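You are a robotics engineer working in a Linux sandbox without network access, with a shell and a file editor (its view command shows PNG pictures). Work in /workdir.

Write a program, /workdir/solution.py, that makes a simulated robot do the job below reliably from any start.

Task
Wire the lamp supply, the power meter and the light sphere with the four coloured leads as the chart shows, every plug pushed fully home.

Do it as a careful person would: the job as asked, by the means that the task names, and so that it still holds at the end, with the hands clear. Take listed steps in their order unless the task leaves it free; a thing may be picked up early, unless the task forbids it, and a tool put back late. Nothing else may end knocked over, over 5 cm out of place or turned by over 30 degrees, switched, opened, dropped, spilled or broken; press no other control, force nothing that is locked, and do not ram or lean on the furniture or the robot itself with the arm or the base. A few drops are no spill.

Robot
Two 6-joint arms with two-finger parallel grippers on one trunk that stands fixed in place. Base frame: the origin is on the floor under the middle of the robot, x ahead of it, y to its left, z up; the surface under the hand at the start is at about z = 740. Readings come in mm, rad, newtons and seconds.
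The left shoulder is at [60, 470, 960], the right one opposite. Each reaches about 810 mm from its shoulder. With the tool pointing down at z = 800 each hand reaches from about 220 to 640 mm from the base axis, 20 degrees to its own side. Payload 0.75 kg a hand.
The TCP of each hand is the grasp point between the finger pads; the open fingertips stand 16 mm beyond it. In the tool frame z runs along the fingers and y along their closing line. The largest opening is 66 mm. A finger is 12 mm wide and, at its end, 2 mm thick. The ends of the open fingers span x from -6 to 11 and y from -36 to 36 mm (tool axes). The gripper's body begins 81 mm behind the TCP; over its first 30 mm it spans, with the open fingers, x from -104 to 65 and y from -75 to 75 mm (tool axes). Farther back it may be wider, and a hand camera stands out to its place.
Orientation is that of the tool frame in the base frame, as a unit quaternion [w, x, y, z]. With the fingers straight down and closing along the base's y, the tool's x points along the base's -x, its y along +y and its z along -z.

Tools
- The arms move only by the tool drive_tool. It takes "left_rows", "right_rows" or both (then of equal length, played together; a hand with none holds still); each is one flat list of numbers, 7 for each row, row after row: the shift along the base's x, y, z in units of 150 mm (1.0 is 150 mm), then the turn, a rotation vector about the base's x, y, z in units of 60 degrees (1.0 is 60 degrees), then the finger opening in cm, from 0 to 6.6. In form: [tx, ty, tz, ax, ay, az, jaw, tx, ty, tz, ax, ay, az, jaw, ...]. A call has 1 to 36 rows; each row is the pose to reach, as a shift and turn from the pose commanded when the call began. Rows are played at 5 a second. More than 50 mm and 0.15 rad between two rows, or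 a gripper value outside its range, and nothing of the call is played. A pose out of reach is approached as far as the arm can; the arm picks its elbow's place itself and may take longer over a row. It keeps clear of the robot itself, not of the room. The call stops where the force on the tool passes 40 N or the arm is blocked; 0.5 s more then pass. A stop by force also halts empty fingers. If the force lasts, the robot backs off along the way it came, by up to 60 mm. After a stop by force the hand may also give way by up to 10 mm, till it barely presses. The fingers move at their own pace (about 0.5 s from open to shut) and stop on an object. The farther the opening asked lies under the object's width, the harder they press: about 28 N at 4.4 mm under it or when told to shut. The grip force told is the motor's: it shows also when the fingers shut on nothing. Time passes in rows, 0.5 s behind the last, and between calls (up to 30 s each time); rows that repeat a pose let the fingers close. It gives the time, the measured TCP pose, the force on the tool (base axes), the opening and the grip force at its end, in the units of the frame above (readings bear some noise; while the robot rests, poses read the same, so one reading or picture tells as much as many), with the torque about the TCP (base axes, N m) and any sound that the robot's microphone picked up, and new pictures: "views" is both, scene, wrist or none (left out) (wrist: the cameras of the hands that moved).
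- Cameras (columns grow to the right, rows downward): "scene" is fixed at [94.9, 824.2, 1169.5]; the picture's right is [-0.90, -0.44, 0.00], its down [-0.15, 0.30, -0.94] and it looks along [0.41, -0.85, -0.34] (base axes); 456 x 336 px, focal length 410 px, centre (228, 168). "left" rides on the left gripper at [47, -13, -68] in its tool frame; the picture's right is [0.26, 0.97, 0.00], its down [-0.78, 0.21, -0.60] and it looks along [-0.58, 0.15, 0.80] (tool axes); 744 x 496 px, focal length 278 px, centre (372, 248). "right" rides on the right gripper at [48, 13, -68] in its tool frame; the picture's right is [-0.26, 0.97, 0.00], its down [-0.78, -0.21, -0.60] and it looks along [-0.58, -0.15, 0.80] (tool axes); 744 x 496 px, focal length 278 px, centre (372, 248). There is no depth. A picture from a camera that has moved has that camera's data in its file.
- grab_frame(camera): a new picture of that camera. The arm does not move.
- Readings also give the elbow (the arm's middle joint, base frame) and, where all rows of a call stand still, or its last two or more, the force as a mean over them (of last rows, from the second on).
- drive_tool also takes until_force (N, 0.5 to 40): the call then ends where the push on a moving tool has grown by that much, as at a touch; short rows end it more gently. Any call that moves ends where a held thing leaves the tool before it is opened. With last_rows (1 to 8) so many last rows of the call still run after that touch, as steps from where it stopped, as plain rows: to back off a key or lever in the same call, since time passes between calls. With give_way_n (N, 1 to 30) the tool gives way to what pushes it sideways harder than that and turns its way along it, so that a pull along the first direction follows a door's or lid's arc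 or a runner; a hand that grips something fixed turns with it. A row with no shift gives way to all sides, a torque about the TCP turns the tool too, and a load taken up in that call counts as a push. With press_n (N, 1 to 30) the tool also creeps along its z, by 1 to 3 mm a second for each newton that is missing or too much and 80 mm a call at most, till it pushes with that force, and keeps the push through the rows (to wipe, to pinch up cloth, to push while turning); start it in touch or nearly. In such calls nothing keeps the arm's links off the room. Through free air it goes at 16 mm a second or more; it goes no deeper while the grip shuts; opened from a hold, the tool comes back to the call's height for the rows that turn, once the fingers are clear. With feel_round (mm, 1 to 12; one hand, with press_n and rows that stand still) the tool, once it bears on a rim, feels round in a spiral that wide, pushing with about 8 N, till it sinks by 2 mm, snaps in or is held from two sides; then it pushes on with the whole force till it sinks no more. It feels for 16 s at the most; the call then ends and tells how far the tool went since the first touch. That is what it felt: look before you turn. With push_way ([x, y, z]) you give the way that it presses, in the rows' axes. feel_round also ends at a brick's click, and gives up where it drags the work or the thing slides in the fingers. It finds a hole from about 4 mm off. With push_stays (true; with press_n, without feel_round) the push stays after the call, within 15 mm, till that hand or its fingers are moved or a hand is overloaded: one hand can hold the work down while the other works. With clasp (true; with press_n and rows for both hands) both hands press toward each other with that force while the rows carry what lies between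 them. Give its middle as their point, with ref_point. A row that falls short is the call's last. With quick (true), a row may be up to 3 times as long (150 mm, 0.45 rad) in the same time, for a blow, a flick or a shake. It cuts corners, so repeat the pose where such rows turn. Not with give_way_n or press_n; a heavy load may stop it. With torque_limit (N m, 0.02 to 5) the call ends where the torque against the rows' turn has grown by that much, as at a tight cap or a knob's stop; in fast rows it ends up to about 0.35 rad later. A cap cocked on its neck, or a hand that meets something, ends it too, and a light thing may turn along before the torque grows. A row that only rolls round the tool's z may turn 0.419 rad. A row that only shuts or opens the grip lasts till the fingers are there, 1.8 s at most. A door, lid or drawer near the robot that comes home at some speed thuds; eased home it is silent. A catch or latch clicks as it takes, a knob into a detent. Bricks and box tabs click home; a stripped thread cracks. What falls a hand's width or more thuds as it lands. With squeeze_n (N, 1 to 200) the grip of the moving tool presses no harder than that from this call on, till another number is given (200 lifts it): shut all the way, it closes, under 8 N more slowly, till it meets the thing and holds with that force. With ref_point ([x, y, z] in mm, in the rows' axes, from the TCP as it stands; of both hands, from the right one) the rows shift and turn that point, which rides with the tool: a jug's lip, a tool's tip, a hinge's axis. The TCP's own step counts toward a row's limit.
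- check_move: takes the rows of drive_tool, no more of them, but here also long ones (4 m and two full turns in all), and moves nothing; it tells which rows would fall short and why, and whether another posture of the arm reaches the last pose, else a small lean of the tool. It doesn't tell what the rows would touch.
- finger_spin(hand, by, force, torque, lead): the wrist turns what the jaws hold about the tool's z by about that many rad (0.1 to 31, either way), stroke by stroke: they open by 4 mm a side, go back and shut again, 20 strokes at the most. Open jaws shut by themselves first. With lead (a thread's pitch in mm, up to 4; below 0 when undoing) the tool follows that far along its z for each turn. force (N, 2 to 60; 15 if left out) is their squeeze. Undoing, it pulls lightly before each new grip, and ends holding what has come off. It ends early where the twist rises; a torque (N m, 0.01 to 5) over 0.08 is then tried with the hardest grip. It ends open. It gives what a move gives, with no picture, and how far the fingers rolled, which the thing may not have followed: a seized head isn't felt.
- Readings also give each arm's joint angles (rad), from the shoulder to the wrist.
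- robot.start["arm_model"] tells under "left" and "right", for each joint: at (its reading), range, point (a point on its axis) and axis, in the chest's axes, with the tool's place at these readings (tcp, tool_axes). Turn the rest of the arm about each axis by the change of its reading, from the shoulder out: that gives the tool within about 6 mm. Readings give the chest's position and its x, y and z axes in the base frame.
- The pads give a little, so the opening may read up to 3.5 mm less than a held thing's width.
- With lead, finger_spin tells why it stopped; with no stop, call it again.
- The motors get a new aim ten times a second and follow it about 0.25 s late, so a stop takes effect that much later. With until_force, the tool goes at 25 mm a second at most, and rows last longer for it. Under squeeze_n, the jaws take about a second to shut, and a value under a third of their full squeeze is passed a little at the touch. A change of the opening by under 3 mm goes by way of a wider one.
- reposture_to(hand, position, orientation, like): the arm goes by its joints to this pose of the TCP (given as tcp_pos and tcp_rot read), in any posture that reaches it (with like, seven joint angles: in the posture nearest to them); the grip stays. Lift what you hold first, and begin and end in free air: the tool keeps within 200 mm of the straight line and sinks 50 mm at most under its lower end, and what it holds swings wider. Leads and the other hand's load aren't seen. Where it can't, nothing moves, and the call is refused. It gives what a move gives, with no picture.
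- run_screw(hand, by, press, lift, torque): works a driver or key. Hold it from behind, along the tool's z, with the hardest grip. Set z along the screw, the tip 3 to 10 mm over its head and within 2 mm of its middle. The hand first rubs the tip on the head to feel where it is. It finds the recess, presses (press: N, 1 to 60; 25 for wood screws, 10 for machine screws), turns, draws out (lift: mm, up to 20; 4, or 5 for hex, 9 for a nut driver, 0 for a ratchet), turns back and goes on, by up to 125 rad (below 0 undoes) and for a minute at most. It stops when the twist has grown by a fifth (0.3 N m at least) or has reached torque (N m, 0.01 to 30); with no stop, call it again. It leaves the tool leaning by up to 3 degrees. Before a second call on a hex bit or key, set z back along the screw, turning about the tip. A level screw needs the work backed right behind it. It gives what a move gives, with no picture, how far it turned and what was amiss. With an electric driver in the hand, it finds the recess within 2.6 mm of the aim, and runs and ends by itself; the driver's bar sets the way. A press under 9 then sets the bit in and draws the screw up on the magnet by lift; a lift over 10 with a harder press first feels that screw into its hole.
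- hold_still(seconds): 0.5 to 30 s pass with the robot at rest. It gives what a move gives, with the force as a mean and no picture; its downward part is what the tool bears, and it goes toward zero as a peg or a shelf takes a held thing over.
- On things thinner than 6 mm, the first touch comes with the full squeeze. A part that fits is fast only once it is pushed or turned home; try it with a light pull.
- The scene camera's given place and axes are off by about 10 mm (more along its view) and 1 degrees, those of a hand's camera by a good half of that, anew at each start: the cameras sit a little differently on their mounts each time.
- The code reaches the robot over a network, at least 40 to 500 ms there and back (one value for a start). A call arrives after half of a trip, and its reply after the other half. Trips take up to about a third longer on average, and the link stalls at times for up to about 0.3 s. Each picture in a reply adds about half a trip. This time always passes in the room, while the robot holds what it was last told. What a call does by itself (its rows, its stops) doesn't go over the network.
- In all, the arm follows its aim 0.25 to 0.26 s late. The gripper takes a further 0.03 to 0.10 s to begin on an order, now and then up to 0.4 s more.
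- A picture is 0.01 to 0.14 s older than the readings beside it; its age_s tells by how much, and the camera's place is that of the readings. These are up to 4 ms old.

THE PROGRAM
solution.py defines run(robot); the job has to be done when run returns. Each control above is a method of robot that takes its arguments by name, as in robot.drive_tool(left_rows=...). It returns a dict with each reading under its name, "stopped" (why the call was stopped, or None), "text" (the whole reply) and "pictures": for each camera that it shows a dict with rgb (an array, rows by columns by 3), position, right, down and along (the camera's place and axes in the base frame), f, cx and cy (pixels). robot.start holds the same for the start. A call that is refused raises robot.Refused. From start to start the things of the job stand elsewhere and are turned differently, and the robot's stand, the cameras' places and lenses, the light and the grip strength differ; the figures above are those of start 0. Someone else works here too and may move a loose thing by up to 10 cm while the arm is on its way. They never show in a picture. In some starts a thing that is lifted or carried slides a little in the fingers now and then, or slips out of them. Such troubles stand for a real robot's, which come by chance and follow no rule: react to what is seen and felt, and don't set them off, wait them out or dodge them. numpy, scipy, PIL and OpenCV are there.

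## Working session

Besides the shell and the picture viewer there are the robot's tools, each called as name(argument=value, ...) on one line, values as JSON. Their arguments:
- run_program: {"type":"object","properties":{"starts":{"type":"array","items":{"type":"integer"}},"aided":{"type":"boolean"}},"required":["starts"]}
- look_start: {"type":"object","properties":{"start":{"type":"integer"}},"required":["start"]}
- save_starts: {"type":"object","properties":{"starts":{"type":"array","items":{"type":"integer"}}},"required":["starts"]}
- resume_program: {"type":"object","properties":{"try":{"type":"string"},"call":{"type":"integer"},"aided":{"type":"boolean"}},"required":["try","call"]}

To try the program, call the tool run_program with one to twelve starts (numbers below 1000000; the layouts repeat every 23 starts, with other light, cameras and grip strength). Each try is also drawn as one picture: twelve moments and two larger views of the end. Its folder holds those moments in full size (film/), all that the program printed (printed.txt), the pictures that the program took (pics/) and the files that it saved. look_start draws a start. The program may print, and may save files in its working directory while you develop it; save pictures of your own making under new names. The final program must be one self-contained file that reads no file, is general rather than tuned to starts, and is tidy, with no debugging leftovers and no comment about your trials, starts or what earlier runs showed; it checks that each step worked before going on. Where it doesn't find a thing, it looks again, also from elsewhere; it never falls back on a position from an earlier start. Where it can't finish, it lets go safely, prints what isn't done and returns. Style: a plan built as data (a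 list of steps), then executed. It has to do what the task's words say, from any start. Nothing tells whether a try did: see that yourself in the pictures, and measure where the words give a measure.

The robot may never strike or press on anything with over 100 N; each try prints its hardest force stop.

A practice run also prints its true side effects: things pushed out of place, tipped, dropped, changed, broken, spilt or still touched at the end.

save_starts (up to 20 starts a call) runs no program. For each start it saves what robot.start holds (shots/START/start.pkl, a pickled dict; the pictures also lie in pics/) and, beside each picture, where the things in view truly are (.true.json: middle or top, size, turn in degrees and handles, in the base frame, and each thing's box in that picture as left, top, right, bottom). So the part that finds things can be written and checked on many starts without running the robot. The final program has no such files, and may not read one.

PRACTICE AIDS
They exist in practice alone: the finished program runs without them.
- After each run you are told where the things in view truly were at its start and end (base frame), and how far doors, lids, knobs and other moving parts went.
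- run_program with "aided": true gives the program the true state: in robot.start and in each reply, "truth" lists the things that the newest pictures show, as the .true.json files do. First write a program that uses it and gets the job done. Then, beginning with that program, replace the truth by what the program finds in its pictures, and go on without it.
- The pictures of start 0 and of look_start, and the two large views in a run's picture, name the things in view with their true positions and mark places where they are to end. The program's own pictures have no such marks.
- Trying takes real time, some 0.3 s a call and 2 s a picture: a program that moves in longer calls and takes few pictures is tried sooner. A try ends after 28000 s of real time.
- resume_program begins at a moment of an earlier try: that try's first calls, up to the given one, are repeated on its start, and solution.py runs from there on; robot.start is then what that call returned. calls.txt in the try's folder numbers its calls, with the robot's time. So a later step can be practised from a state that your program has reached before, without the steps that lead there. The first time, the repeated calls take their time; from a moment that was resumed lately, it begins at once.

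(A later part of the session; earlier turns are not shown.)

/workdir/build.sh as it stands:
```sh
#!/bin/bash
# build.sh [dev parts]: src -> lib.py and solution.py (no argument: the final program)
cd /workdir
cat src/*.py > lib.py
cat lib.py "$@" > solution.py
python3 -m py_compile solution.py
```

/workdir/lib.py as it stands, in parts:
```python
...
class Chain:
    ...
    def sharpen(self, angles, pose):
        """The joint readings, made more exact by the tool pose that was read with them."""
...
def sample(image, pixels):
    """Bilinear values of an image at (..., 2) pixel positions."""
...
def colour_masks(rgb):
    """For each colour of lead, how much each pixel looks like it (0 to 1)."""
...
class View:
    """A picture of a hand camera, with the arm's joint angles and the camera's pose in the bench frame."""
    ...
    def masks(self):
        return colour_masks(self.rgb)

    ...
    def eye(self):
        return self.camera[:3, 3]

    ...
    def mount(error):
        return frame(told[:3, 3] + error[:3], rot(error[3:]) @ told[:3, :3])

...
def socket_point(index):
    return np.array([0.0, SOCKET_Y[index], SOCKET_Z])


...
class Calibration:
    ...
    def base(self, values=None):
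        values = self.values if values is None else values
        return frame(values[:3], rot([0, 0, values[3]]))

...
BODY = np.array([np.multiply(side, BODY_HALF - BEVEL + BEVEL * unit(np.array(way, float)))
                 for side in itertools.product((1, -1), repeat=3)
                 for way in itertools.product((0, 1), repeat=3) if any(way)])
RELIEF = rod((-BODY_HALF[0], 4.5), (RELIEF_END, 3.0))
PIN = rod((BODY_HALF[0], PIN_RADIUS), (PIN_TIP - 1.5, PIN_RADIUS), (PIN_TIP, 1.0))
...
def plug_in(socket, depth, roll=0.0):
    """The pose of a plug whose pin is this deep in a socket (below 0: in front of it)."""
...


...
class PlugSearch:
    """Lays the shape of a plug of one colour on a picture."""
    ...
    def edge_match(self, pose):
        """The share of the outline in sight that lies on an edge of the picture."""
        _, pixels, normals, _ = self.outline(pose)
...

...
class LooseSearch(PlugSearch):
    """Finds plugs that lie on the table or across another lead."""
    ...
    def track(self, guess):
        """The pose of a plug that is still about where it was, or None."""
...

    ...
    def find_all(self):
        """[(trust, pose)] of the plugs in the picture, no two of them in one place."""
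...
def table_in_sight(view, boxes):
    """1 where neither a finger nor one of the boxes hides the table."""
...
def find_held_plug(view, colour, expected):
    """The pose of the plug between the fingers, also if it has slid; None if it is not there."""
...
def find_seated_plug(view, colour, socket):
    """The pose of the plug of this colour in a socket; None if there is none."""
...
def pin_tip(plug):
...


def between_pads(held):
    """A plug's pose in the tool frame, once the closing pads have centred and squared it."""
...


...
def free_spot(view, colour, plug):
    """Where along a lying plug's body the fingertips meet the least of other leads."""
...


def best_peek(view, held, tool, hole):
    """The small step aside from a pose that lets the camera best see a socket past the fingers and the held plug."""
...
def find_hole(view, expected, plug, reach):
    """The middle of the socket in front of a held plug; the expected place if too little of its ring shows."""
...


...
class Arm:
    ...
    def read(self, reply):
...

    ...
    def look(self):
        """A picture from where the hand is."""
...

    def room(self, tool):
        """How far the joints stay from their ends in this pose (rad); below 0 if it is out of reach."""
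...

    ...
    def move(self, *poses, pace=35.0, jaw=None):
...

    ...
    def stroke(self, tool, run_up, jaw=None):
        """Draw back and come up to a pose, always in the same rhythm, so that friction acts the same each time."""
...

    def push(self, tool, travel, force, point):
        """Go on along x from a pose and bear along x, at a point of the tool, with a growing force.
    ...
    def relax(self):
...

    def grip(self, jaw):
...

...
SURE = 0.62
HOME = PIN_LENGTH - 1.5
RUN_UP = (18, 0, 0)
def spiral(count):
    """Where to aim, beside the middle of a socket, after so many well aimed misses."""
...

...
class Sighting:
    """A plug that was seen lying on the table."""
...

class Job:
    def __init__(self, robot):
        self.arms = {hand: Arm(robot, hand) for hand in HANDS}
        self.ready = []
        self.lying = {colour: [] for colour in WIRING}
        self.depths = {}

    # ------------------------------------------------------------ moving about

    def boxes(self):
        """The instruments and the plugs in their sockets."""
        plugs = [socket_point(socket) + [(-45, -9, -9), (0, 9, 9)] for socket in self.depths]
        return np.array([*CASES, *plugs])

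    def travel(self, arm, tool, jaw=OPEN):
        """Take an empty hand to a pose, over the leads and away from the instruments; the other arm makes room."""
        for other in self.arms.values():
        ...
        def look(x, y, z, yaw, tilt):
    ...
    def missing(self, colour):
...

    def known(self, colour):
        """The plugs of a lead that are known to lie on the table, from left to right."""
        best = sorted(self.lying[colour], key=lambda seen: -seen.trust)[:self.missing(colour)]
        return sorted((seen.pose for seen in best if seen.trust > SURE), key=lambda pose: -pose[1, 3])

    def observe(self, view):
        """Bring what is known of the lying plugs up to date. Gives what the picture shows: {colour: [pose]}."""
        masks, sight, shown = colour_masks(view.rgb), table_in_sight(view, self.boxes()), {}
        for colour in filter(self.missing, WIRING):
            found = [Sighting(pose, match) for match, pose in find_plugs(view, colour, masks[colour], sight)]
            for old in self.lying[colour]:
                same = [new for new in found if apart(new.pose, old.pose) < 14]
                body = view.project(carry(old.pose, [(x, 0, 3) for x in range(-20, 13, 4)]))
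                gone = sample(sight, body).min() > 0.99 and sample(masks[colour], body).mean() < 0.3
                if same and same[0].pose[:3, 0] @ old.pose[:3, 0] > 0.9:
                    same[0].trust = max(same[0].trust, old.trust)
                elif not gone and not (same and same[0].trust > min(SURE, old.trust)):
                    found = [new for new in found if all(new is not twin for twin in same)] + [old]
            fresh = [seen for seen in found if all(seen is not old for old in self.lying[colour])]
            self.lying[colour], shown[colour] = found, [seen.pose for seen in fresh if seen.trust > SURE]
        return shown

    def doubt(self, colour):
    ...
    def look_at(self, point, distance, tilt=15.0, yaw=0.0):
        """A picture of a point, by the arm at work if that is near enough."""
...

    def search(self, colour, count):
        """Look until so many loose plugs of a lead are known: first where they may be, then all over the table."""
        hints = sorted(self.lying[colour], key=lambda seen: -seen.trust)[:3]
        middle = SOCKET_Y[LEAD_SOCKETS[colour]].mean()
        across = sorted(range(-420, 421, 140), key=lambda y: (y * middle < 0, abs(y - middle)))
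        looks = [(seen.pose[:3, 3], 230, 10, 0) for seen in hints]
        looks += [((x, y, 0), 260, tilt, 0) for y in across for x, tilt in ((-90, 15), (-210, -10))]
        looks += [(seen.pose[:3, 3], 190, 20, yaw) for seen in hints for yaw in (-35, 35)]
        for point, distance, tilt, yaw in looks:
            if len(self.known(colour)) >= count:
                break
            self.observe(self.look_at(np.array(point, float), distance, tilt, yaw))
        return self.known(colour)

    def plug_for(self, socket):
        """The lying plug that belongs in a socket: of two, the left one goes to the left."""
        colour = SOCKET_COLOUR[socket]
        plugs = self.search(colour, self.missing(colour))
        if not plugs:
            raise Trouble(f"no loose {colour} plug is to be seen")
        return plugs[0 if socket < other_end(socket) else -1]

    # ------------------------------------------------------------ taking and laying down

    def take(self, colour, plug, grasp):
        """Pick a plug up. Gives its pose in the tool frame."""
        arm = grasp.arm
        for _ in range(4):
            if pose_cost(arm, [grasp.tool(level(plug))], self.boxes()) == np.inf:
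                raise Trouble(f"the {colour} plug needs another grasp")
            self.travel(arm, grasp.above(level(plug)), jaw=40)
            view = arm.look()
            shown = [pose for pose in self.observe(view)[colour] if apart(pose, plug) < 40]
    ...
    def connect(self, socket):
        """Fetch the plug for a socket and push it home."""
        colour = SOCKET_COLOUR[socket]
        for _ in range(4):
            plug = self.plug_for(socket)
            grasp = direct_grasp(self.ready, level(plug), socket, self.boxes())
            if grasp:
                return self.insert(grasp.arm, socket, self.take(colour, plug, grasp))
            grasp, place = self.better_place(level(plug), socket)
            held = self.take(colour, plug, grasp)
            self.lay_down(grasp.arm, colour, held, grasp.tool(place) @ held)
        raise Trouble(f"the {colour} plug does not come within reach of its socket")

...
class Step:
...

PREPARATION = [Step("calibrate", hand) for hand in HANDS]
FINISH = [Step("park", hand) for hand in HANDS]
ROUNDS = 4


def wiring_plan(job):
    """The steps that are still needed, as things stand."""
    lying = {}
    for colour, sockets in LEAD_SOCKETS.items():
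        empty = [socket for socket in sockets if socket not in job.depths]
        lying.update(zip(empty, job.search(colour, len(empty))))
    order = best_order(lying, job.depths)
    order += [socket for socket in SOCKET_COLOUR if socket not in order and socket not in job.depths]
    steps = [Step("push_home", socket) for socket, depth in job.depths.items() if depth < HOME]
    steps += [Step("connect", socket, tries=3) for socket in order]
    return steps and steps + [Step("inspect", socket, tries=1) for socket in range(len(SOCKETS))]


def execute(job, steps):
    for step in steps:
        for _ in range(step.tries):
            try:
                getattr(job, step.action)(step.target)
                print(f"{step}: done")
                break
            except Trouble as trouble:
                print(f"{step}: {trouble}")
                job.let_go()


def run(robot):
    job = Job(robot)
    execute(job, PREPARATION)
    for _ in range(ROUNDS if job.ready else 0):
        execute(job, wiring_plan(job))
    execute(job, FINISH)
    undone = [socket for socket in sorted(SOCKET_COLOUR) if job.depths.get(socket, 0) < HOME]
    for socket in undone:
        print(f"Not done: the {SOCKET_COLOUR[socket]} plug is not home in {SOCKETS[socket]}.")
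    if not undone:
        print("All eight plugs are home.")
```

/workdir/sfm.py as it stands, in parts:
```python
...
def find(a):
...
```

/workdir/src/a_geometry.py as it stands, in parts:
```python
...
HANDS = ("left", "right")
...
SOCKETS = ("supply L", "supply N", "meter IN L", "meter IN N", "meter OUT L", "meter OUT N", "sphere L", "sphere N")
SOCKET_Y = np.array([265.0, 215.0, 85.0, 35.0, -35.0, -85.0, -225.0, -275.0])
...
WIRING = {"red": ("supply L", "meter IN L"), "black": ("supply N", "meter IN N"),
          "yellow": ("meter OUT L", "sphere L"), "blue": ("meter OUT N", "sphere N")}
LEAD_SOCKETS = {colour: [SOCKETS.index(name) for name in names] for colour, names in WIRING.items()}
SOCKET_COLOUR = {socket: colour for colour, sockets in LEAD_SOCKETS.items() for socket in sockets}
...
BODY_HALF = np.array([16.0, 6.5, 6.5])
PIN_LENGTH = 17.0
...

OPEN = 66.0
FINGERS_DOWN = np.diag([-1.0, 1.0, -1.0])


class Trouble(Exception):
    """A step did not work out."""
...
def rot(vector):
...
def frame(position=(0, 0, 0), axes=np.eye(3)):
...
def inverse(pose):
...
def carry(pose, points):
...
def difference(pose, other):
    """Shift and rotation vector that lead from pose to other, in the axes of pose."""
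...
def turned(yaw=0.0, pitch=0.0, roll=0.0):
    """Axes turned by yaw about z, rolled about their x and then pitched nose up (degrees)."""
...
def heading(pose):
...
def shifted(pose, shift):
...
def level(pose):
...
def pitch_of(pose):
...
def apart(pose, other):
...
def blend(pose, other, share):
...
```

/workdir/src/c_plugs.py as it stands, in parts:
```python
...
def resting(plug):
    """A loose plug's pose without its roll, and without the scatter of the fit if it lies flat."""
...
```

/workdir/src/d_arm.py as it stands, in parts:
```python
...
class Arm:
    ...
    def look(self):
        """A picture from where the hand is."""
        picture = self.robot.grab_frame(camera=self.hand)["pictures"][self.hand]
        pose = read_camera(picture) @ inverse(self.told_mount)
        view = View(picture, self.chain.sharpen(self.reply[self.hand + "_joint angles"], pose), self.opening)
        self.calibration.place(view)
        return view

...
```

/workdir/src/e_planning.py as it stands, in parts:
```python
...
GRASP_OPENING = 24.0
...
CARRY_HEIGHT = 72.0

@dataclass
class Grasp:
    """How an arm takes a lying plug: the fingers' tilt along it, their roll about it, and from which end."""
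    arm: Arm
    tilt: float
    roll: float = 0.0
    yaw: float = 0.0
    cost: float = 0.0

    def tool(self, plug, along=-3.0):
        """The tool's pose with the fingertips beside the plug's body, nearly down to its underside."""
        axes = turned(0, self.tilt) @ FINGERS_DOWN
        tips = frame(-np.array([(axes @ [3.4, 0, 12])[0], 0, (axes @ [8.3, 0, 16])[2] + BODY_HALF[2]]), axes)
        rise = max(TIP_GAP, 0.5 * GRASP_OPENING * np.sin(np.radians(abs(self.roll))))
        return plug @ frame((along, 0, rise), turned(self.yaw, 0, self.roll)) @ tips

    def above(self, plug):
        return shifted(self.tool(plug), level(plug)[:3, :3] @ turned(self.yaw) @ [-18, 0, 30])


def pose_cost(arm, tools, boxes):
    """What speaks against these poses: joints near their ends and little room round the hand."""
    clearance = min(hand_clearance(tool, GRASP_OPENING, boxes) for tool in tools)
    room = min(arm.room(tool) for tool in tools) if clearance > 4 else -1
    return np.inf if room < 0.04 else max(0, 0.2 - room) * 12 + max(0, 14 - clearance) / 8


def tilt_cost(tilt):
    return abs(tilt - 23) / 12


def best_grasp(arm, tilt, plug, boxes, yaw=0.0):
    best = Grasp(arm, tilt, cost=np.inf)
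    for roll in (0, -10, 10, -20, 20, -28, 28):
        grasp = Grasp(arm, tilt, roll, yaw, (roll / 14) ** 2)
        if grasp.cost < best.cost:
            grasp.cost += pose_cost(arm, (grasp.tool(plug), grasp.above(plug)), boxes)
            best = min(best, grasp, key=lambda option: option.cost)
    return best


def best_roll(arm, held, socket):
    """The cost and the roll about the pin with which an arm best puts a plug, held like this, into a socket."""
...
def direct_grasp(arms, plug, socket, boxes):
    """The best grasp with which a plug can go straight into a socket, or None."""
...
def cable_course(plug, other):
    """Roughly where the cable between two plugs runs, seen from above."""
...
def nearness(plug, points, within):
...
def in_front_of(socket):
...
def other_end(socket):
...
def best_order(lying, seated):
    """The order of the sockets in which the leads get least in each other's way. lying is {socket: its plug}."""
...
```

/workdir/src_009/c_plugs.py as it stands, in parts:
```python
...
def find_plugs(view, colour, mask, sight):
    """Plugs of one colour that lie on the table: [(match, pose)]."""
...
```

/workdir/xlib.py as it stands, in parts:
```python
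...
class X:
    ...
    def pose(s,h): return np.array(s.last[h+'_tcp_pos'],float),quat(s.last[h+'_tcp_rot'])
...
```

```bash
cd /workdir && python3 - <<'E'
p='src/f_job.py';s=open(p).read()
s=s.replace('''class Job:
    def __init__(self, robot):
''','''@dataclass
class Hold:
    """A plug between the fingers, with its pose in the tool frame."""
    socket: int
    grasp: Grasp
    pose: np.ndarray

    @property
    def arm(self):
        return self.grasp.arm

    @property
    def colour(self):
        return SOCKET_COLOUR[self.socket]

    @property
    def axis(self):
        """The plug's pose in the tool frame, without any roll between the pads."""
        return self.pose @ frame(axes=rot([difference(self.pose, between_pads(self.pose))[3], 0, 0]))

    @property
    def plug(self):
        return self.arm.tool @ self.axis

    def tool_for(self, plug):
        return plug @ inverse(self.axis)

    def check(self):
        """See how the plug lies in the fingers now. Gives the picture."""
        view = self.arm.look()
        plug = find_held_plug(view, self.colour, view.tool @ self.pose) if self.arm.opening > 10 else None
        if plug is None:
            raise Trouble(f"the {self.colour} plug is not properly in the fingers")
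        seen = inverse(view.tool) @ plug
        slid = np.linalg.norm(pin_tip(seen) - pin_tip(self.pose)) > 1 or abs(difference(self.pose, seen)[3]) > 0.1
        self.pose = seen if slid else blend(self.pose, seen, 0.5)
        return view

    def roll_for_socket(self):
        """The roll about the pin with which the plug goes in; Trouble if it is not held well enough for that."""
        cost, roll = best_roll(self.arm, self.axis, self.socket)
        pads = carry(inverse(self.axis), PAD_MIDDLE)
        if cost == np.inf or not -14 < pads[0] < 6.5 or abs(pads[1]) > 1.5 or pads[2] > 5:
            raise Trouble(f"the {self.colour} plug sits badly in the fingers")
        return roll


class Job:
    def __init__(self, robot):
''').replace('''        self.depths = {}

''','''        self.depths = {}
        self.hold = None

''',1)
s=s.replace('''        masks, sight, shown = colour_masks(view.rgb), table_in_sight(view, self.boxes()), {}
''','''        sight, shown = table_in_sight(view, self.boxes()), {}
''').replace('''for match, pose in find_plugs(view, colour, masks[colour], sight)]''','''for trust, pose in LooseSearch(view, colour, sight).find_all()]''').replace('Sighting(pose, match)','Sighting(pose, trust)').replace('sample(masks[colour], body)','sample(view.masks[colour], body)')
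a=s.index('    def take(')
s=s[:a]+'''    def hover(self, colour, plug, grasp):
        """Bring the open hand over a loose plug. Gives a picture from there and the plug's pose in it."""
        for _ in range(4):
            if pose_cost(grasp.arm, [grasp.tool(resting(plug))], self.boxes()) == np.inf:
                raise Trouble(f"the {colour} plug needs another grasp")
            self.travel(grasp.arm, grasp.above(resting(plug)), jaw=40)
            view = grasp.arm.look()
            shown = [pose for pose in self.observe(view)[colour] if apart(pose, plug) < 40]
            before, plug = plug, shown[0] if shown else LooseSearch(view, colour, view.clear).track(plug)
            if plug is None:
                self.doubt(colour)
                raise Trouble(f"the {colour} plug is not where it was")
            if apart(before, plug) < 12 and before[:3, 0] @ plug[:3, 0] > 0.96:
                break
        return view, plug

    def take(self, socket, plug, grasp):
        """Pick a plug up. The first stroke ends above it and shows by how much the arm misses."""
        arm, colour = grasp.arm, SOCKET_COLOUR[socket]
        view, plug = self.hover(colour, plug, grasp)
        along, correction = free_spot(view, colour, plug), np.zeros(3)
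        self.doubt(colour)
        for height, most in ((12, 12), (0, 3), (0, 1.5), (0, 0)):
            goal = shifted(grasp.tool(resting(plug), along), (0, 0, height))
            arm.stroke(shifted(goal, correction), (0, 0, -20), jaw=GRASP_OPENING)
            view = arm.look()
            correction += np.clip((goal - view.tool)[:3, 3], -most, 12)
            seen = LooseSearch(view, colour, view.clear).track(plug)
            plug = plug if seen is None else seen
            miss = (grasp.tool(resting(plug), along) - view.tool)[:3, 3]
            if np.linalg.norm(miss[:2]) < 3.5 and -1.8 < miss[2] < 2.5:
                break
        arm.grip(0)
        self.lying[colour] = [seen for seen in self.lying[colour] if apart(seen.pose, plug) > 20]
        self.lying[colour].append(Sighting(plug, 0.0))
        self.hold = Hold(socket, grasp, between_pads(inverse(arm.tool) @ plug))
        if arm.opening < 3 or arm.reply["stopped"]:
            raise Trouble(f"the fingers did not close on the {colour} plug")
        arm.move(shifted(arm.tool, (0, 0, 10)), shifted(grasp.above(resting(plug)), (0, 0, 8)), pace=14)

    def carry_to(self, goal):
        """Carry the held plug to a pose, over the other leads and clear of the plugs that are in."""
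        def raised(plug):
            return shifted(plug, (min(0, -65 - plug[0, 3]), 0, CARRY_HEIGHT - plug[2, 3]))

        hold = self.hold
        way = [goal] if apart(hold.plug, goal) < 30 else [raised(hold.plug), raised(goal), goal]
        hold.arm.move(*map(hold.tool_for, way), pace=20)

    def free_places(self, socket, plug):
        """Poses on the table for a plug that is bound for a socket, the best first."""
        colour = SOCKET_COLOUR[socket]
        ends = {lead: [plug_in(k, PIN_LENGTH) for k in sockets if k in self.depths] + self.known(lead, 0.5)
                for lead, sockets in LEAD_SOCKETS.items()}
        taken = [cable_course(*pair) for lead, pair in ends.items() if lead != colour and len(pair) == 2]
        taken += [in_front_of(k) for k in self.depths]
        partners = [end for end in ends[colour] if apart(end, plug) > 20]

        def cost(place):
            spans = [(partner[1, 3] - place[1, 3]) * np.sign(socket - other_end(socket)) for partner in partners]
            return (sum(4 * nearness(place, points, 45) for points in taken) + abs(heading(place)) / 40
                    + sum(max(0, span - 230, 70 - span) / 25 for span in spans)
                    + abs(place[1, 3] - SOCKET_Y[socket]) / 150 + abs(place[0, 3] + 90) / 150)

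        return sorted((frame((x, SOCKET_Y[socket] + y, BODY_HALF[2]), turned(yaw)) for x in (-70, -105, -140, -175)
                       for y in range(-300, 301, 25) for yaw in (0, -30, 30, -70, 70)), key=cost)[:300]

    def can_lay(self, grasp, plug, place):
        return (pose_cost(grasp.arm, [grasp.tool(place)], self.boxes()) < 1.6
                and grasp.arm.room(shifted(grasp.tool(blend(plug, place, 0.5)), (0, 0, 50))) > 0.03)

    def better_place(self, socket, plug):
        """A grasp and a pose on the table that bring a plug within one move of its socket, or at least nearer."""
        grasps = [best_grasp(arm, tilt, plug, self.boxes(), yaw) for arm in self.ready for yaw in (0, 180)
                  for tilt in (23, 5, 36, -12)]
        grasps = sorted((grasp for grasp in grasps if grasp.cost < np.inf),
                        key=lambda grasp: grasp.cost + tilt_cost(grasp.tilt) / 3 + grasp.yaw / 200)
        fallback = None
        for place in self.free_places(socket, plug):
            if apart(place, plug) > 40 or place[:3, 0] @ plug[:3, 0] < 0.8:
                grasp = next((grasp for grasp in grasps[:6] if self.can_lay(grasp, plug, place)), None)
                if grasp and direct_grasp(self.ready, place, socket, self.boxes()):
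                    return grasp, place
                fallback = fallback or (grasp and (grasp, place))
        if not fallback:
            raise Trouble(f"the {SOCKET_COLOUR[socket]} plug lies where no hand can take it")
        return fallback

    def lay_down(self, place):
        hold, arm = self.hold, self.hold.arm
        goal = hold.grasp.tool(place) @ hold.axis
        goal = shifted(goal, (0, 0, -min(carry(goal, np.r_[BODY, RELIEF, PIN])[:, 2].min(), 1)))
        self.carry_to(shifted(goal, (0, 0, 15)))
        arm.move(hold.tool_for(goal), pace=6)
        arm.grip(GRASP_OPENING)
        self.hold = None
        self.lying[hold.colour].append(Sighting(place, SURE))
        arm.move(shifted(arm.tool, (0, 0, 35)), pace=12)

    def let_go(self):
        """After a mishap: lay down what a hand holds, in a free place, and lift the hands clear."""
        hold = self.hold
        if hold and hold.arm.opening > 3:
            if pin_tip(hold.plug)[0] > -5 and hold.plug[2, 3] > 25:
                hold.arm.move(shifted(hold.arm.tool, (-25, 0, 0)), pace=6)
            places = (place for place in self.free_places(hold.socket, hold.plug)
                      if self.can_lay(hold.grasp, level(hold.plug), place))
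            self.lay_down(next(places, shifted(level(hold.plug), (0, 0, BODY_HALF[2] - hold.plug[2, 3]))))
        elif hold:
            self.lying[hold.colour].append(Sighting(shifted(hold.plug, (0, 0, 7 - hold.plug[2, 3])), 0.1))
        self.open_hands()

    def open_hands(self):
        self.hold = None
        for arm in self.ready:
            if arm.jaw == 0:
                arm.grip(GRASP_OPENING)
            if arm.tool[2, 3] < 60:
                arm.move(arm.tool @ frame((0, 0, -30)), pace=12)

    # ------------------------------------------------------------ plugging in

    def connect(self, socket):
        """Fetch the plug for a socket and push it home."""
        if socket not in self.depths:
            self.fetch(socket)
            self.insert(self.enter())
        if self.depths[socket] < HOME:
            self.push_home(socket)

    def fetch(self, socket):
        """Take the plug so that it can go into its socket; if it lies badly for that, first lay it elsewhere."""
        for _ in range(4):
            plug = self.plug_for(socket)
            grasp = direct_grasp(self.ready, resting(plug), socket, self.boxes())
            if grasp:
                return self.take(socket, plug, grasp)
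            grasp, place = self.better_place(socket, resting(plug))
            self.take(socket, plug, grasp)
            self.lay_down(place)
        raise Trouble(f"the {SOCKET_COLOUR[socket]} plug does not come within reach of its socket")

    def enter(self):
        """Bring the pin of the held plug into the mouth of its socket. Gives the mouth's place."""
        hold, arm, socket = self.hold, self.hold.arm, self.hold.socket
        view, hole = hold.check(), socket_point(socket)
        roll = hold.roll_for_socket()

        def tool_at(depth):
            return hold.tool_for(shifted(plug_in(socket, depth, roll), hole - socket_point(socket)))

        self.carry_to(plug_in(socket, -30, roll))
        peek = shifted(tool_at(-16), best_peek(view, hold.pose, tool_at(-16), hole))
        arm.stroke(peek, RUN_UP)
        correction = (peek - arm.tool)[:3, 3]
        hole = find_hole(hold.check(), hole, hold.plug, 4.0)
        depth, misses = -4.0, 0
        for _ in range(24):
            hold.roll_for_socket()
            arm.stroke(shifted(tool_at(depth), correction), RUN_UP)
            hole = find_hole(hold.check(), hole, hold.plug, 2.0)
            tip = pin_tip(hold.plug) - hole
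            if depth > 0 and np.linalg.norm(tip[1:] - spiral(misses)[1:]) < 1.5:
                arm.push((7.5 - np.clip(tip[0], 2, 4), 0, 0), 2, pin_tip(hold.pose))
                hold.check()
                if pin_tip(hold.plug)[0] > 5:
                    return hole
                misses += 1
            error = spiral(misses) + [depth, 0, 0] - tip
            if depth < 0:
                correction += error * (1 if np.linalg.norm(error[1:]) > 1.2 else 0.7)
                depth = 3.5 if np.linalg.norm(error[1:]) < 1.2 else depth
            else:
                correction[1:] += 0.5 * np.clip(error[1:], -2.5, 2.5)
        raise Trouble(f"the {hold.colour} plug does not find the socket {SOCKETS[socket]}")

    def insert(self, hole):
        """Push the held plug on, keeping it in line with the socket, until it snaps in or goes no farther."""
        hold, arm = self.hold, self.hold.arm
        travel = PIN_LENGTH + 1 - pin_tip(hold.plug)[0]
        for force in (10, 3, 3):
            off_line = np.clip((hole - hold.plug[:3, 3])[1:], -3, 3)
            arm.push((travel, *0.7 * off_line), force, carry(hold.pose, (BODY_HALF[0], 0, 0)))
            if "snap" in arm.reply.get("heard", ""):
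                break
            hold.check()
            if pin_tip(hold.plug)[0] < 8 or abs(pitch_of(hold.plug)) > 9:
                raise Trouble(f"the {hold.colour} plug jams in the mouth of {SOCKETS[hold.socket]}")
            if arm.reply["stopped"] or carry(inverse(hold.pose), PAD_MIDDLE)[0] > 7:
                break
            travel = 1
        self.hold, self.depths[hold.socket] = None, 0.0
        self.release(arm, hold.socket)

    def release(self, arm, socket):
        """Let go of a plug in its socket, and see how deep it sits."""
        arm.relax()
        arm.grip(32)
        arm.move(arm.tool @ frame((0, 0, -35)), pace=12)
        self.judge(arm.look(), socket)

    def judge(self, view, socket):
        plug = find_seated_plug(view, SOCKET_COLOUR[socket], socket)
        for tilt, yaw in ((22, 0), (30, 25), (30, -25)):
            if plug is None or pin_tip(plug)[0] < HOME and not yaw:
                view = self.look_at(socket_point(socket) - [20, 0, 0], 150, tilt, yaw)
                plug = find_seated_plug(view, SOCKET_COLOUR[socket], socket)
        if plug is None:
            self.depths.pop(socket, None)
            raise Trouble(f"there is no {SOCKET_COLOUR[socket]} plug in {SOCKETS[socket]}")
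        self.depths[socket] = pin_tip(plug)[0]

    def push_home(self, socket):
        """Take a plug that is partly in by its neck, so that the fingers bear on its shoulder, and push."""
        options = [(arm, inverse(Grasp(arm, tilt).tool(np.eye(4), -26))) for arm in self.ready for tilt in (23, 30, 37)]
        arm, held = min(options, key=lambda option: best_roll(*option, socket)[0] + 0.5 * option[0].parked)
        plug = plug_in(socket, self.depths[socket], best_roll(arm, held, socket)[1])
        goal = wanted = plug @ inverse(held)
        self.travel(arm, goal @ frame((0, 0, -35)), jaw=32)
        for _ in range(4):
            arm.stroke(goal, 20 * goal[:3, 2], jaw=GRASP_OPENING)
            miss = (wanted - arm.tool)[:3, 3]
            if np.linalg.norm(miss) < 1.5:
                break
            goal = shifted(goal, np.clip(miss, -5, 5))
        arm.grip(0)
        for travel, force in ((PIN_LENGTH + 3 - self.depths[socket], 3), (1, 8), (1, 5), (0, 4)):
            if arm.opening < 3 or arm.reply["stopped"] or "snap" in arm.reply.get("heard", ""):
                break
            off_line = np.clip((wanted - arm.tool)[1:3, 3], -3, 3)
            arm.push((travel, *0.7 * off_line), force, carry(held, (-BODY_HALF[0], 0, 0)))
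        self.release(arm, socket)
        if self.depths[socket] < HOME:
            raise Trouble(f"the plug in {SOCKETS[socket]} is not fully home")

    def inspect(self, socket):
        if socket not in self.depths:
            raise Trouble("it is still empty")
        self.judge(self.look_at(socket_point(socket) - [20, 0, 0], 150, 22), socket)


'''
s=s.replace('''    def known(self, colour):
''','''    def known(self, colour, trust=SURE):
''').replace('for seen in best if seen.trust > SURE)','for seen in best if seen.trust > trust)')
open(p,'w').write(s)

p='src/a_geometry.py';s=open(p).read()
s=s.replace('OPEN = 66.0\n','OPEN = 66.0\nPAD_MIDDLE = (3.4, 0, 12)\n');open(p,'w').write(s)
p='src/e_planning.py';s=open(p).read()
s=s.replace('axes @ [3.4, 0, 12]','axes @ PAD_MIDDLE');open(p,'w').write(s)

p='src/g_main.py';s=open(p).read()
a=s.index('PREPARATION');b=s.index('    undone =')
s=s[:a]+'''PREPARATION = [Step("calibrate", hand) for hand in HANDS]
SURVEY = [Step("find", colour, tries=1) for colour in WIRING]
INSPECTION = [Step("inspect", socket, tries=1) for socket in range(len(SOCKETS))]
FINISH = [Step("park", hand) for hand in HANDS]
ROUNDS = 5


def wiring_plan(job):
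    """The steps that are still needed, as things stand."""
    lying = {}
    for colour, sockets in LEAD_SOCKETS.items():
        lying.update(zip([socket for socket in sockets if socket not in job.depths], job.known(colour)))
    order = best_order(lying, job.depths)
    order += [socket for socket in job.undone() if socket not in order]
    return [Step("connect", socket, tries=3) for socket in order] + INSPECTION


def execute(robot, job, steps):
    for step in steps:
        for _ in range(step.tries):
            try:
                getattr(job, step.action)(step.target)
                print(f"{step}: done")
                break
            except (Trouble, robot.Refused) as trouble:
                print(f"{step}: {trouble}")
                recover(robot, job)


def recover(robot, job):
    for way_out in (job.let_go, job.open_hands):
        try:
            return way_out()
        except (Trouble, robot.Refused) as trouble:
            print(f"letting go: {trouble}")


def run(robot):
    job = Job(robot)
    execute(robot, job, PREPARATION)
    for _ in range(ROUNDS):
        if job.ready and job.undone():
            execute(robot, job, SURVEY)
            execute(robot, job, wiring_plan(job))
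    execute(robot, job, FINISH)
    for socket in job.undone():
        print(f"Not done: the {SOCKET_COLOUR[socket]} plug is not home in {SOCKETS[socket]}.")
    if not job.undone():
        print("All eight plugs are home.")
'''
open(p,'w').write(s)
p='src/f_job.py';s=open(p).read()
s=s.replace('''    # ------------------------------------------------------------ moving about
''','''    def undone(self):
        return [socket for socket in range(len(SOCKETS)) if self.depths.get(socket, 0) < HOME]

    # ------------------------------------------------------------ moving about
''')
a=s.index('    def search(');b=s.index('    # ------------------------------------------------------------ taking')
s=s[:a]+'''    def find(self, colour):
        """Look until a lead's loose plugs are known: first where they may be, then all over the table."""
        hints = sorted(self.lying[colour], key=lambda seen: -seen.trust)[:3]
        middle = SOCKET_Y[LEAD_SOCKETS[colour]].mean()
        across = sorted(range(-420, 421, 140), key=lambda y: (y * middle < 0, abs(y - middle)))
        looks = [(seen.pose[:3, 3], 230, 10, 0) for seen in hints]
        looks += [((x, y, 0), 260, tilt, 0) for y in across for x, tilt in ((-90, 15), (-210, -10))]
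        looks += [(seen.pose[:3, 3], 190, 20, yaw) for seen in hints for yaw in (-35, 35)]
        for point, distance, tilt, yaw in looks:
            if len(self.known(colour)) == self.missing(colour):
                return self.known(colour)
            self.observe(self.look_at(np.array(point, float), distance, tilt, yaw))
        plugs = self.known(colour) or self.known(colour, 0.3)
        if not plugs:
            raise Trouble(f"no loose {colour} plug is to be seen")
        return plugs

'''+s[b:]
s=s.replace("plug = self.plug_for(socket)","plug = self.find(SOCKET_COLOUR[socket])[0 if socket < other_end(socket) else -1]")
open(p,'w').write(s)
E
cat > devhead.py <<'E'


# ---- dev
import pickle,time,traceback,sys
np.set_printoptions(precision=1,suppress=True,linewidth=200)
VIEWS=[];CALLS=[];LIMIT=520
class Enough(Exception): pass
class Spy:
    def __init__(s,r):
        s.r=r;s.start=r.start;s.Refused=r.Refused;s.n=0;s.truth=r.start.get('truth');s.base=set(r.start)|{'taken','truth','left_mean force','right_mean force','stops so far'}
    def __getattr__(s,k):
        def f(**a):
            if s.n>LIMIT: raise Enough()
            rep=getattr(s.r,k)(**a);s.n+=1
            if rep.get('truth'): s.truth=rep['truth']
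            odd={k[:40]:rep[k] for k in rep if k not in s.base and 'allow a turn' not in k and 'stopped in' not in k}
            if odd or rep.get('stopped'): print('      !call',s.n,(rep.get('stopped') or '')[:80],odd or '')
            return rep
        return f
def ps(p):
    e=Rotation.from_matrix(p[:3,:3]).as_euler('ZYX',degrees=True)
    return f"({p[0,3]:.0f},{p[1,3]:.0f},{p[2,3]:.1f} y{e[0]:.0f} u{-e[1]:.0f} r{e[2]:.0f})"
def wrap(owner,name,after=None,before=None):
    old=owner[name] if isinstance(owner,dict) else getattr(owner,name)
    def new(*a,**k):
        if before: before(*a,**k)
        r=old(*a,**k)
        if after: after(r,*a,**k)
        return r
    owner.__setitem__(name,new) if isinstance(owner,dict) else setattr(owner,name,new)
def callers():
    f=sys._getframe();out=[]
    while f:
        if f.f_code.co_name in Job.__dict__: out.append(f.f_code.co_name)
        f=f.f_back
    return out
def _look(v,a):
    v.id=len(VIEWS)
    VIEWS.append(dict(hand=a.hand,tag='<'.join(callers()[:2]),call=a.robot.n,rgb=cv2.imencode('.png',v.rgb.astype(np.uint8))[1],f=v.focal,angles=v.angles,opening=v.opening,tool=v.tool,mount=a.calibration.mount,truth=a.robot.truth,base=a.calibration.base(),force=a.force))
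wrap(Arm,'look',_look)
wrap(Arm,'command',lambda r,a,aims,jaw=None:CALLS.append(dict(call=a.robot.n,hand=a.hand,tag=callers()[0],aims=np.array(aims),aim=a.aim,angles=a.angles,tool=a.tool,force=a.force,opening=a.opening)))
def _obs(r,job,v):
    VIEWS[v.id].update(tool=v.tool,mount=inverse(v.tool)@v.camera,plugs=sum(r.values(),[]),seated=dict(job.depths))
    if 'calibrate' not in callers(): print('    see',v.id,VIEWS[v.id]['tag'][:5],' '.join(c+''.join(map(ps,P)) for c,P in r.items() if P))
wrap(Job,'observe',_obs)
def _cal(r,job,h):
    c=job.arms[h].calibration;VIEWS[-1].update(values=c.values,chain=vars(c.chain))
    print('  CAL',h,c.values[:3],c.values[3:9]*1000,'mount',c.mount[:3,3],len(c.sightings))
wrap(Job,'calibrate',_cal)
wrap(Job,'take',lambda r,job,k,p,g:print('    GRIP',g.arm.opening,g.arm.reply[g.arm.hand+'_grasp_force']),lambda job,k,p,g:print('  TAKE',k,SOCKET_COLOUR[k],ps(p),g.arm.hand,'tilt',g.tilt,'roll',g.roll,'yaw',g.yaw,'cost %.1f'%g.cost,'call',g.arm.robot.n))
wrap(Job,'lay_down',None,lambda job,g:print('  LAY',ps(g),'call',job.hold.arm.robot.n))
wrap(Job,'enter',None,lambda job:print('  ENTER',job.hold.socket,job.hold.arm.hand,np.array(best_roll(job.hold.arm,job.hold.axis,job.hold.socket)),'call',job.hold.arm.robot.n))
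wrap(Job,'push_home',None,lambda job,k:print('  PUSH_HOME',k))
wrap(Job,'judge',lambda r,job,v,k:print('    depth',k,len(VIEWS)-1,'%.1f'%job.depths[k]))
wrap(globals(),'best_order',lambda r,l,s:print('ORDER',r,' '.join(f'{k}{ps(p)}' for k,p in l.items())))
def _held(r,v,c,e):
    VIEWS[v.id].update(plug=e if r is None else r,colour=c,expected=e)
    if r is None: print('    held',v.id,'NONE')
    else: print('    held',v.id,'m%.2f'%PlugSearch(v,c,v.clear,.5,True).edge_match(r),'slip',(difference(e,r)*[1,1,1,57,57,57])[[0,1,2,3,4]],'pads',carry(inverse(r)@v.tool,(3.4,0,12)),'up %.1f'%np.degrees(r[2,0]),'tip',pin_tip(r))
wrap(globals(),'find_held_plug',_held)
wrap(globals(),'find_hole',lambda r,v,e,p,reach:print('      hole',None if r is e else r[1:],'TIP',pin_tip(p)-r))
wrap(globals(),'find_seated_plug',lambda r,v,c,k:VIEWS[v.id].update(colour=c,socket=k,plugs=[] if r is None else [r]))
def _track(r,s,g):
    VIEWS[s.view.id].update(plugs=[] if r is None else [r],expected=g);print('    track',s.view.id,r is not None and ps(r))
wrap(LooseSearch,'track',_track)
def _stroke(r,a,t,ru,jaw=None):
    if 'enter' not in callers(): print('    down err',(a.tool-t)[:3,3],'tips %.1f'%min(carry(a.tool,[(8.3,12,16),(8.3,-12,16),(-1.5,0,16)])[:,2]),'F',a.force)
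wrap(Arm,'stroke',_stroke)
wrap(Arm,'push',lambda r,a,sh,f,p:print('    push',np.array(sh),f,'went',(a.tool-a.t0)[:3,3],'F',a.force),lambda a,sh,f,p:setattr(a,'t0',a.tool))
_run=run
def run(robot):
    robot=Spy(robot);t0=time.process_time()
    try: _run(robot)
    except Exception: traceback.print_exc()
    finally:
        print('cpu',round(time.process_time()-t0),'calls',robot.n,'views',len(VIEWS))
        pickle.dump(VIEWS,open('views.pkl','wb'));pickle.dump(CALLS,open('moves.pkl','wb'));print(' '*3000)
E
./build.sh devhead.py; python3 -m pyflakes lib.py; awk 'length>120' lib.py; df -h /workdir | tail -1; du -sh runs/009_start32
```

```text
/dev/vda        252G  2.7G   79G   4% /
150M	runs/009_start32
python3.13: No module named pyflakes
```

```bash
cd /workdir && python3 - <<'E'
p='src/d_arm.py';s=open(p).read()
s=s.replace('''        view = View(picture, self.chain.sharpen(self.reply[self.hand + "_joint angles"], pose), self.opening)
''','''        self.angles = self.chain.sharpen(self.reply[self.hand + "_joint angles"], pose)
        view = View(picture, self.angles, self.opening)
''');open(p,'w').write(s)
E
cat > undefined.py <<'E'
# crude check: global names used but never defined, and defined but never used
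import ast,builtins,sys,re
src=open(sys.argv[1] if len(sys.argv)>1 else 'lib.py').read();t=ast.parse(src)
defs={n.id for n in ast.walk(t) if isinstance(n,ast.Name) and isinstance(n.ctx,ast.Store)}|{n.name for n in ast.walk(t) if isinstance(n,(ast.FunctionDef,ast.ClassDef,ast.ExceptHandler))}|{a.arg for a in ast.walk(t) if isinstance(a,ast.arg)}|{(a.asname or a.name) for a in ast.walk(t) if isinstance(a,ast.alias)}
used={n.id for n in ast.walk(t) if isinstance(n,ast.Name) and isinstance(n.ctx,ast.Load)}
print('undefined',used-defs-set(dir(builtins)));print('unused',{d for d in defs if d and len(re.findall(r'\b'+d+r'\b',src))<2})
E
./build.sh devhead.py; python3 undefined.py
```

```text
undefined set()
unused {'__str__', 'run'}
```

run_program(starts=[47,48,52,54,55,57,62,65], aided=true)

```text
start 47: the program ran to its end; ended at 457 s after 314 calls; force stops 0; side effects: none; picture: runs/010_start47/film.png
truly, at the start (base frame, mm): red lead middle [402.0, 67.0, 744.0]; red plug middle [510.0, 121.0, 746.0], turned -96.0 degrees; red plug middle [495.0, -9.0, 746.0], turned -96.0 degrees; black lead middle [325.0, 349.0, 743.0]; black plug middle [444.0, 363.0, 746.0], turned -116.0 degrees; black plug middle [387.0, 247.0, 746.0], turned -116.0 degrees; yellow lead middle [353.0, -91.0, 744.0]; yellow plug middle [470.0, -66.0, 746.0], turned -110.0 degrees; yellow plug middle [424.0, -187.0, 746.0], turned -111.0 degrees; blue lead middle [402.0, -40.0, 743.0]; blue plug middle [504.0, 24.0, 746.0], turned -91.0 degrees; blue plug middle [502.0, -106.0, 746.0], turned -91.0 degrees
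truly, at the end (base frame, mm): red lead middle [449.0, 224.0, 767.0]; red plug middle [542.0, 315.0, 785.0], turned -90.0 degrees; red plug middle [542.0, 135.0, 785.0], turned -90.0 degrees; black lead middle [449.0, 175.0, 767.0]; black plug middle [542.0, 265.0, 785.0], turned -90.0 degrees; black plug middle [542.0, 85.0, 785.0], turned -90.0 degrees; yellow lead middle [452.0, -90.0, 770.0]; yellow plug middle [542.0, 15.0, 785.0], turned -89.0 degrees; yellow plug middle [542.0, -175.0, 785.0], turned -90.0 degrees; blue lead middle [453.0, -119.0, 768.0]; blue plug middle [542.0, -35.0, 785.0], turned -90.0 degrees; blue plug middle [542.0, -225.0, 785.0], turned -90.0 degrees

start 48: the program ran to its end; ended at 475 s after 330 calls; force stops 0; side effects: none; picture: runs/010_start48/film.png
truly, at the start (base frame, mm): red lead middle [275.0, 66.0, 744.0]; red plug middle [394.0, 74.0, 746.0], turned -119.0 degrees; red plug middle [332.0, -40.0, 746.0], turned -119.0 degrees; black lead middle [322.0, 220.0, 743.0]; black plug middle [403.0, 308.0, 746.0], turned -75.0 degrees; black plug middle [436.0, 183.0, 746.0], turned -75.0 degrees; yellow lead middle [293.0, -286.0, 743.0]; yellow plug middle [359.0, -186.0, 746.0], turned -66.0 degrees; yellow plug middle [411.0, -305.0, 746.0], turned -66.0 degrees; blue lead middle [252.0, -30.0, 743.0]; blue plug middle [356.0, 29.0, 746.0], turned -93.0 degrees; blue plug middle [349.0, -101.0, 746.0], turned -93.0 degrees
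truly, at the end (base frame, mm): red lead middle [351.0, 219.0, 763.0]; red plug middle [442.0, 315.0, 785.0], turned -90.0 degrees; red plug middle [442.0, 135.0, 785.0], turned -90.0 degrees; black lead middle [353.0, 184.0, 763.0]; black plug middle [442.0, 265.0, 785.0], turned -90.0 degrees; black plug middle [442.0, 85.0, 785.0], turned -90.0 degrees; yellow lead middle [350.0, -81.0, 770.0]; yellow plug middle [442.0, 15.0, 785.0], turned -90.0 degrees; yellow plug middle [442.0, -175.0, 785.0], turned -90.0 degrees; blue lead middle [358.0, -135.0, 761.0]; blue plug middle [442.0, -35.0, 785.0], turned -90.0 degrees; blue plug middle [442.0, -225.0, 785.0], turned -90.0 degrees

start 52: the program ran to its end; ended at 454 s after 304 calls; force stops 0; side effects: none; picture: runs/010_start52/film.png
truly, at the start (base frame, mm): red lead middle [281.0, -146.0, 744.0]; red plug middle [375.0, -72.0, 746.0], turned -84.0 degrees; red plug middle [389.0, -201.0, 746.0], turned -85.0 degrees; black lead middle [277.0, 89.0, 743.0]; black plug middle [387.0, 137.0, 746.0], turned -99.0 degrees; black plug middle [366.0, 9.0, 746.0], turned -99.0 degrees; yellow lead middle [296.0, -389.0, 743.0]; yellow plug middle [404.0, -337.0, 746.0], turned -97.0 degrees; yellow plug middle [388.0, -466.0, 746.0], turned -97.0 degrees; blue lead middle [310.0, -219.0, 743.0]; blue plug middle [388.0, -129.0, 746.0], turned -74.0 degrees; blue plug middle [425.0, -254.0, 746.0], turned -74.0 degrees
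truly, at the end (base frame, mm): red lead middle [399.0, 74.0, 769.0]; red plug middle [492.0, 165.0, 785.0], turned -90.0 degrees; red plug middle [492.0, -15.0, 785.0], turned -90.0 degrees; black lead middle [399.0, 25.0, 768.0]; black plug middle [492.0, 115.0, 785.0], turned -90.0 degrees; black plug middle [492.0, -65.0, 785.0], turned -90.0 degrees; yellow lead middle [449.0, -275.0, 785.0]; yellow plug middle [492.0, -136.0, 785.0], turned -87.0 degrees; yellow plug middle [492.0, -326.0, 785.0], turned -89.0 degrees; blue lead middle [400.0, -277.0, 768.0]; blue plug middle [492.0, -185.0, 785.0], turned -90.0 degrees; blue plug middle [492.0, -374.0, 785.0], turned -92.0 degrees

start 54: the program ran to its end; ended at 437 s after 309 calls; force stops 0; side effects: none; picture: runs/010_start54/film.png
truly, at the start (base frame, mm): red lead middle [385.0, -8.0, 743.0]; red plug middle [477.0, 69.0, 746.0], turned -83.0 degrees; red plug middle [493.0, -61.0, 746.0], turned -83.0 degrees; black lead middle [419.0, 366.0, 743.0]; black plug middle [517.0, 436.0, 746.0], turned -87.0 degrees; black plug middle [523.0, 306.0, 746.0], turned -87.0 degrees; yellow lead middle [408.0, -218.0, 743.0]; yellow plug middle [525.0, -193.0, 746.0], turned -111.0 degrees; yellow plug middle [479.0, -314.0, 746.0], turned -111.0 degrees; blue lead middle [319.0, 51.0, 744.0]; blue plug middle [411.0, 127.0, 746.0], turned -83.0 degrees; blue plug middle [427.0, -2.0, 747.0], turned -83.0 degrees
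truly, at the end (base frame, mm): red lead middle [449.0, 225.0, 768.0]; red plug middle [542.0, 315.0, 785.0], turned -90.0 degrees; red plug middle [542.0, 135.0, 785.0], turned -90.0 degrees; black lead middle [448.0, 175.0, 770.0]; black plug middle [542.0, 265.0, 785.0], turned -90.0 degrees; black plug middle [542.0, 85.0, 785.0], turned -90.0 degrees; yellow lead middle [452.0, -78.0, 766.0]; yellow plug middle [542.0, 15.0, 785.0], turned -90.0 degrees; yellow plug middle [542.0, -175.0, 785.0], turned -90.0 degrees; blue lead middle [457.0, -122.0, 765.0]; blue plug middle [542.0, -35.0, 785.0], turned -90.0 degrees; blue plug middle [542.0, -225.0, 785.0], turned -90.0 degrees

start 55: the program ran to its end; ended at 724 s after 521 calls; force stops 0; side effects: lm yellow lead b is still touched; picture: runs/010_start55/film.png
truly, at the start (base frame, mm): red lead middle [343.0, 184.0, 743.0]; red plug middle [463.0, 194.0, 746.0], turned -118.0 degrees; red plug middle [401.0, 79.0, 746.0], turned -119.0 degrees; black lead middle [341.0, 408.0, 743.0]; black plug middle [460.0, 419.0, 746.0], turned -118.0 degrees; black plug middle [400.0, 304.0, 746.0], turned -118.0 degrees; yellow lead middle [334.0, -277.0, 743.0]; yellow plug middle [372.0, -163.0, 746.0], turned -51.0 degrees; yellow plug middle [453.0, -264.0, 746.0], turned -51.0 degrees; blue lead middle [301.0, 55.0, 744.0]; blue plug middle [398.0, 129.0, 747.0], turned -84.0 degrees; blue plug middle [404.0, -3.0, 746.0], turned -86.0 degrees
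truly, at the end (base frame, mm): red lead middle [399.0, 221.0, 767.0]; red plug middle [493.0, 315.0, 785.0], turned -90.0 degrees; red plug middle [492.0, 135.0, 785.0], turned -90.0 degrees; black lead middle [399.0, 177.0, 767.0]; black plug middle [491.0, 265.0, 785.0], turned -90.0 degrees; black plug middle [492.0, 85.0, 785.0], turned -90.0 degrees; yellow lead middle [409.0, -73.0, 767.0]; yellow plug middle [492.0, 15.0, 785.0], turned -90.0 degrees; yellow plug middle [489.0, -174.0, 784.0], turned -93.0 degrees; blue lead middle [448.0, -128.0, 776.0]; blue plug middle [492.0, -35.0, 785.0], turned -90.0 degrees; blue plug middle [492.0, -224.0, 785.0], turned -93.0 degrees; wiring chart middle [789.0, 101.0, 903.0], turned -88.0 degrees

start 57: the program ran to its end; ended at 362 s after 259 calls; force stops 1, the hardest at 49 N; side effects: none; picture: runs/010_start57/film.png
truly, at the start (base frame, mm): red lead middle [329.0, -64.0, 744.0]; red plug middle [448.0, -56.0, 746.0], turned -120.0 degrees; red plug middle [383.0, -172.0, 747.0], turned -121.0 degrees; black lead middle [292.0, 117.0, 743.0]; black plug middle [375.0, 205.0, 746.0], turned -76.0 degrees; black plug middle [406.0, 78.0, 746.0], turned -76.0 degrees; yellow lead middle [330.0, -416.0, 743.0]; yellow plug middle [423.0, -342.0, 746.0], turned -85.0 degrees; yellow plug middle [436.0, -471.0, 746.0], turned -85.0 degrees; blue lead middle [351.0, -177.0, 743.0]; blue plug middle [454.0, -114.0, 746.0], turned -91.0 degrees; blue plug middle [451.0, -244.0, 746.0], turned -91.0 degrees
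truly, at the end (base frame, mm): red lead middle [410.0, 47.0, 778.0]; red plug middle [492.0, 164.0, 785.0], turned -89.0 degrees; red plug middle [492.0, -15.0, 785.0], turned -90.0 degrees; black lead middle [399.0, 31.0, 769.0]; black plug middle [492.0, 115.0, 785.0], turned -90.0 degrees; black plug middle [492.0, -65.0, 785.0], turned -90.0 degrees; yellow lead middle [402.0, -239.0, 769.0]; yellow plug middle [492.0, -135.0, 785.0], turned -89.0 degrees; yellow plug middle [492.0, -325.0, 785.0], turned -90.0 degrees; blue lead middle [403.0, -269.0, 768.0]; blue plug middle [492.0, -185.0, 785.0], turned -90.0 degrees; blue plug middle [492.0, -375.0, 785.0], turned -91.0 degrees

start 62: the program ran to its end; ended at 620 s after 361 calls; force stops 0; side effects: none; picture: runs/010_start62/film.png
truly, at the start (base frame, mm): red lead middle [240.0, 59.0, 744.0]; red plug middle [326.0, 152.0, 746.0], turned -68.0 degrees; red plug middle [349.0, 19.0, 748.0], turned -75.0 degrees; black lead middle [346.0, 370.0, 743.0]; black plug middle [410.0, 269.0, 746.0], turned -114.0 degrees; yellow lead middle [250.0, -271.0, 743.0]; yellow plug middle [349.0, -205.0, 746.0], turned -89.0 degrees; yellow plug middle [351.0, -335.0, 746.0], turned -89.0 degrees; blue lead middle [289.0, -36.0, 743.0]; blue plug middle [410.0, -32.0, 746.0], turned -120.0 degrees; blue plug middle [342.0, -143.0, 746.0], turned -121.0 degrees
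truly, at the end (base frame, mm): red lead middle [349.0, 175.0, 768.0]; red plug middle [443.0, 265.0, 785.0], turned -90.0 degrees; red plug middle [442.0, 85.0, 785.0], turned -90.0 degrees; black lead middle [348.0, 125.0, 770.0]; black plug middle [442.0, 215.0, 785.0], turned -89.0 degrees; black plug middle [442.0, 35.0, 785.0], turned -90.0 degrees; yellow lead middle [404.0, -176.0, 786.0]; yellow plug middle [442.0, -37.0, 785.0], turned -86.0 degrees; blue lead middle [350.0, -177.0, 769.0]; blue plug middle [442.0, -85.0, 785.0], turned -90.0 degrees; blue plug middle [442.0, -274.0, 785.0], turned -92.0 degrees

start 65: the program ran to its end; ended at 1065 s after 521 calls; force stops 7, the hardest at 48 N; side effects: none; picture: runs/010_start65/film.png
truly, at the start (base frame, mm): red lead middle [394.0, -91.0, 743.0]; red plug middle [476.0, -3.0, 746.0], turned -76.0 degrees; red plug middle [508.0, -129.0, 746.0], turned -76.0 degrees; black lead middle [390.0, 205.0, 743.0]; black plug middle [477.0, 289.0, 746.0], turned -79.0 degrees; black plug middle [502.0, 161.0, 746.0], turned -79.0 degrees; yellow lead middle [321.0, -275.0, 742.0]; yellow plug middle [440.0, -268.0, 746.0], turned -120.0 degrees; yellow plug middle [375.0, -381.0, 746.0], turned -120.0 degrees; blue lead middle [315.0, -22.0, 743.0]; blue plug middle [420.0, 35.0, 746.0], turned -94.0 degrees; blue plug middle [411.0, -95.0, 747.0], turned -94.0 degrees
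truly, at the end (base frame, mm): red lead middle [465.0, 107.0, 773.0]; red plug middle [542.0, 215.0, 785.0], turned -90.0 degrees; red plug middle [542.0, 35.0, 785.0], turned -84.0 degrees; black lead middle [463.0, 45.0, 778.0]; black plug middle [542.0, 164.0, 785.0], turned -89.0 degrees; black plug middle [542.0, -15.0, 785.0], turned -89.0 degrees; yellow lead middle [451.0, -180.0, 769.0]; yellow plug middle [542.0, -85.0, 785.0], turned -90.0 degrees; yellow plug middle [542.0, -275.0, 785.0], turned -90.0 degrees; blue lead middle [467.0, -27.0, 778.0]; blue plug middle [542.0, -135.0, 785.0], turned -94.0 degrees; blue plug middle [510.0, -35.0, 750.0], turned 32.0 degrees; wiring chart middle [884.0, 60.0, 903.0], turned -92.0 degrees
```

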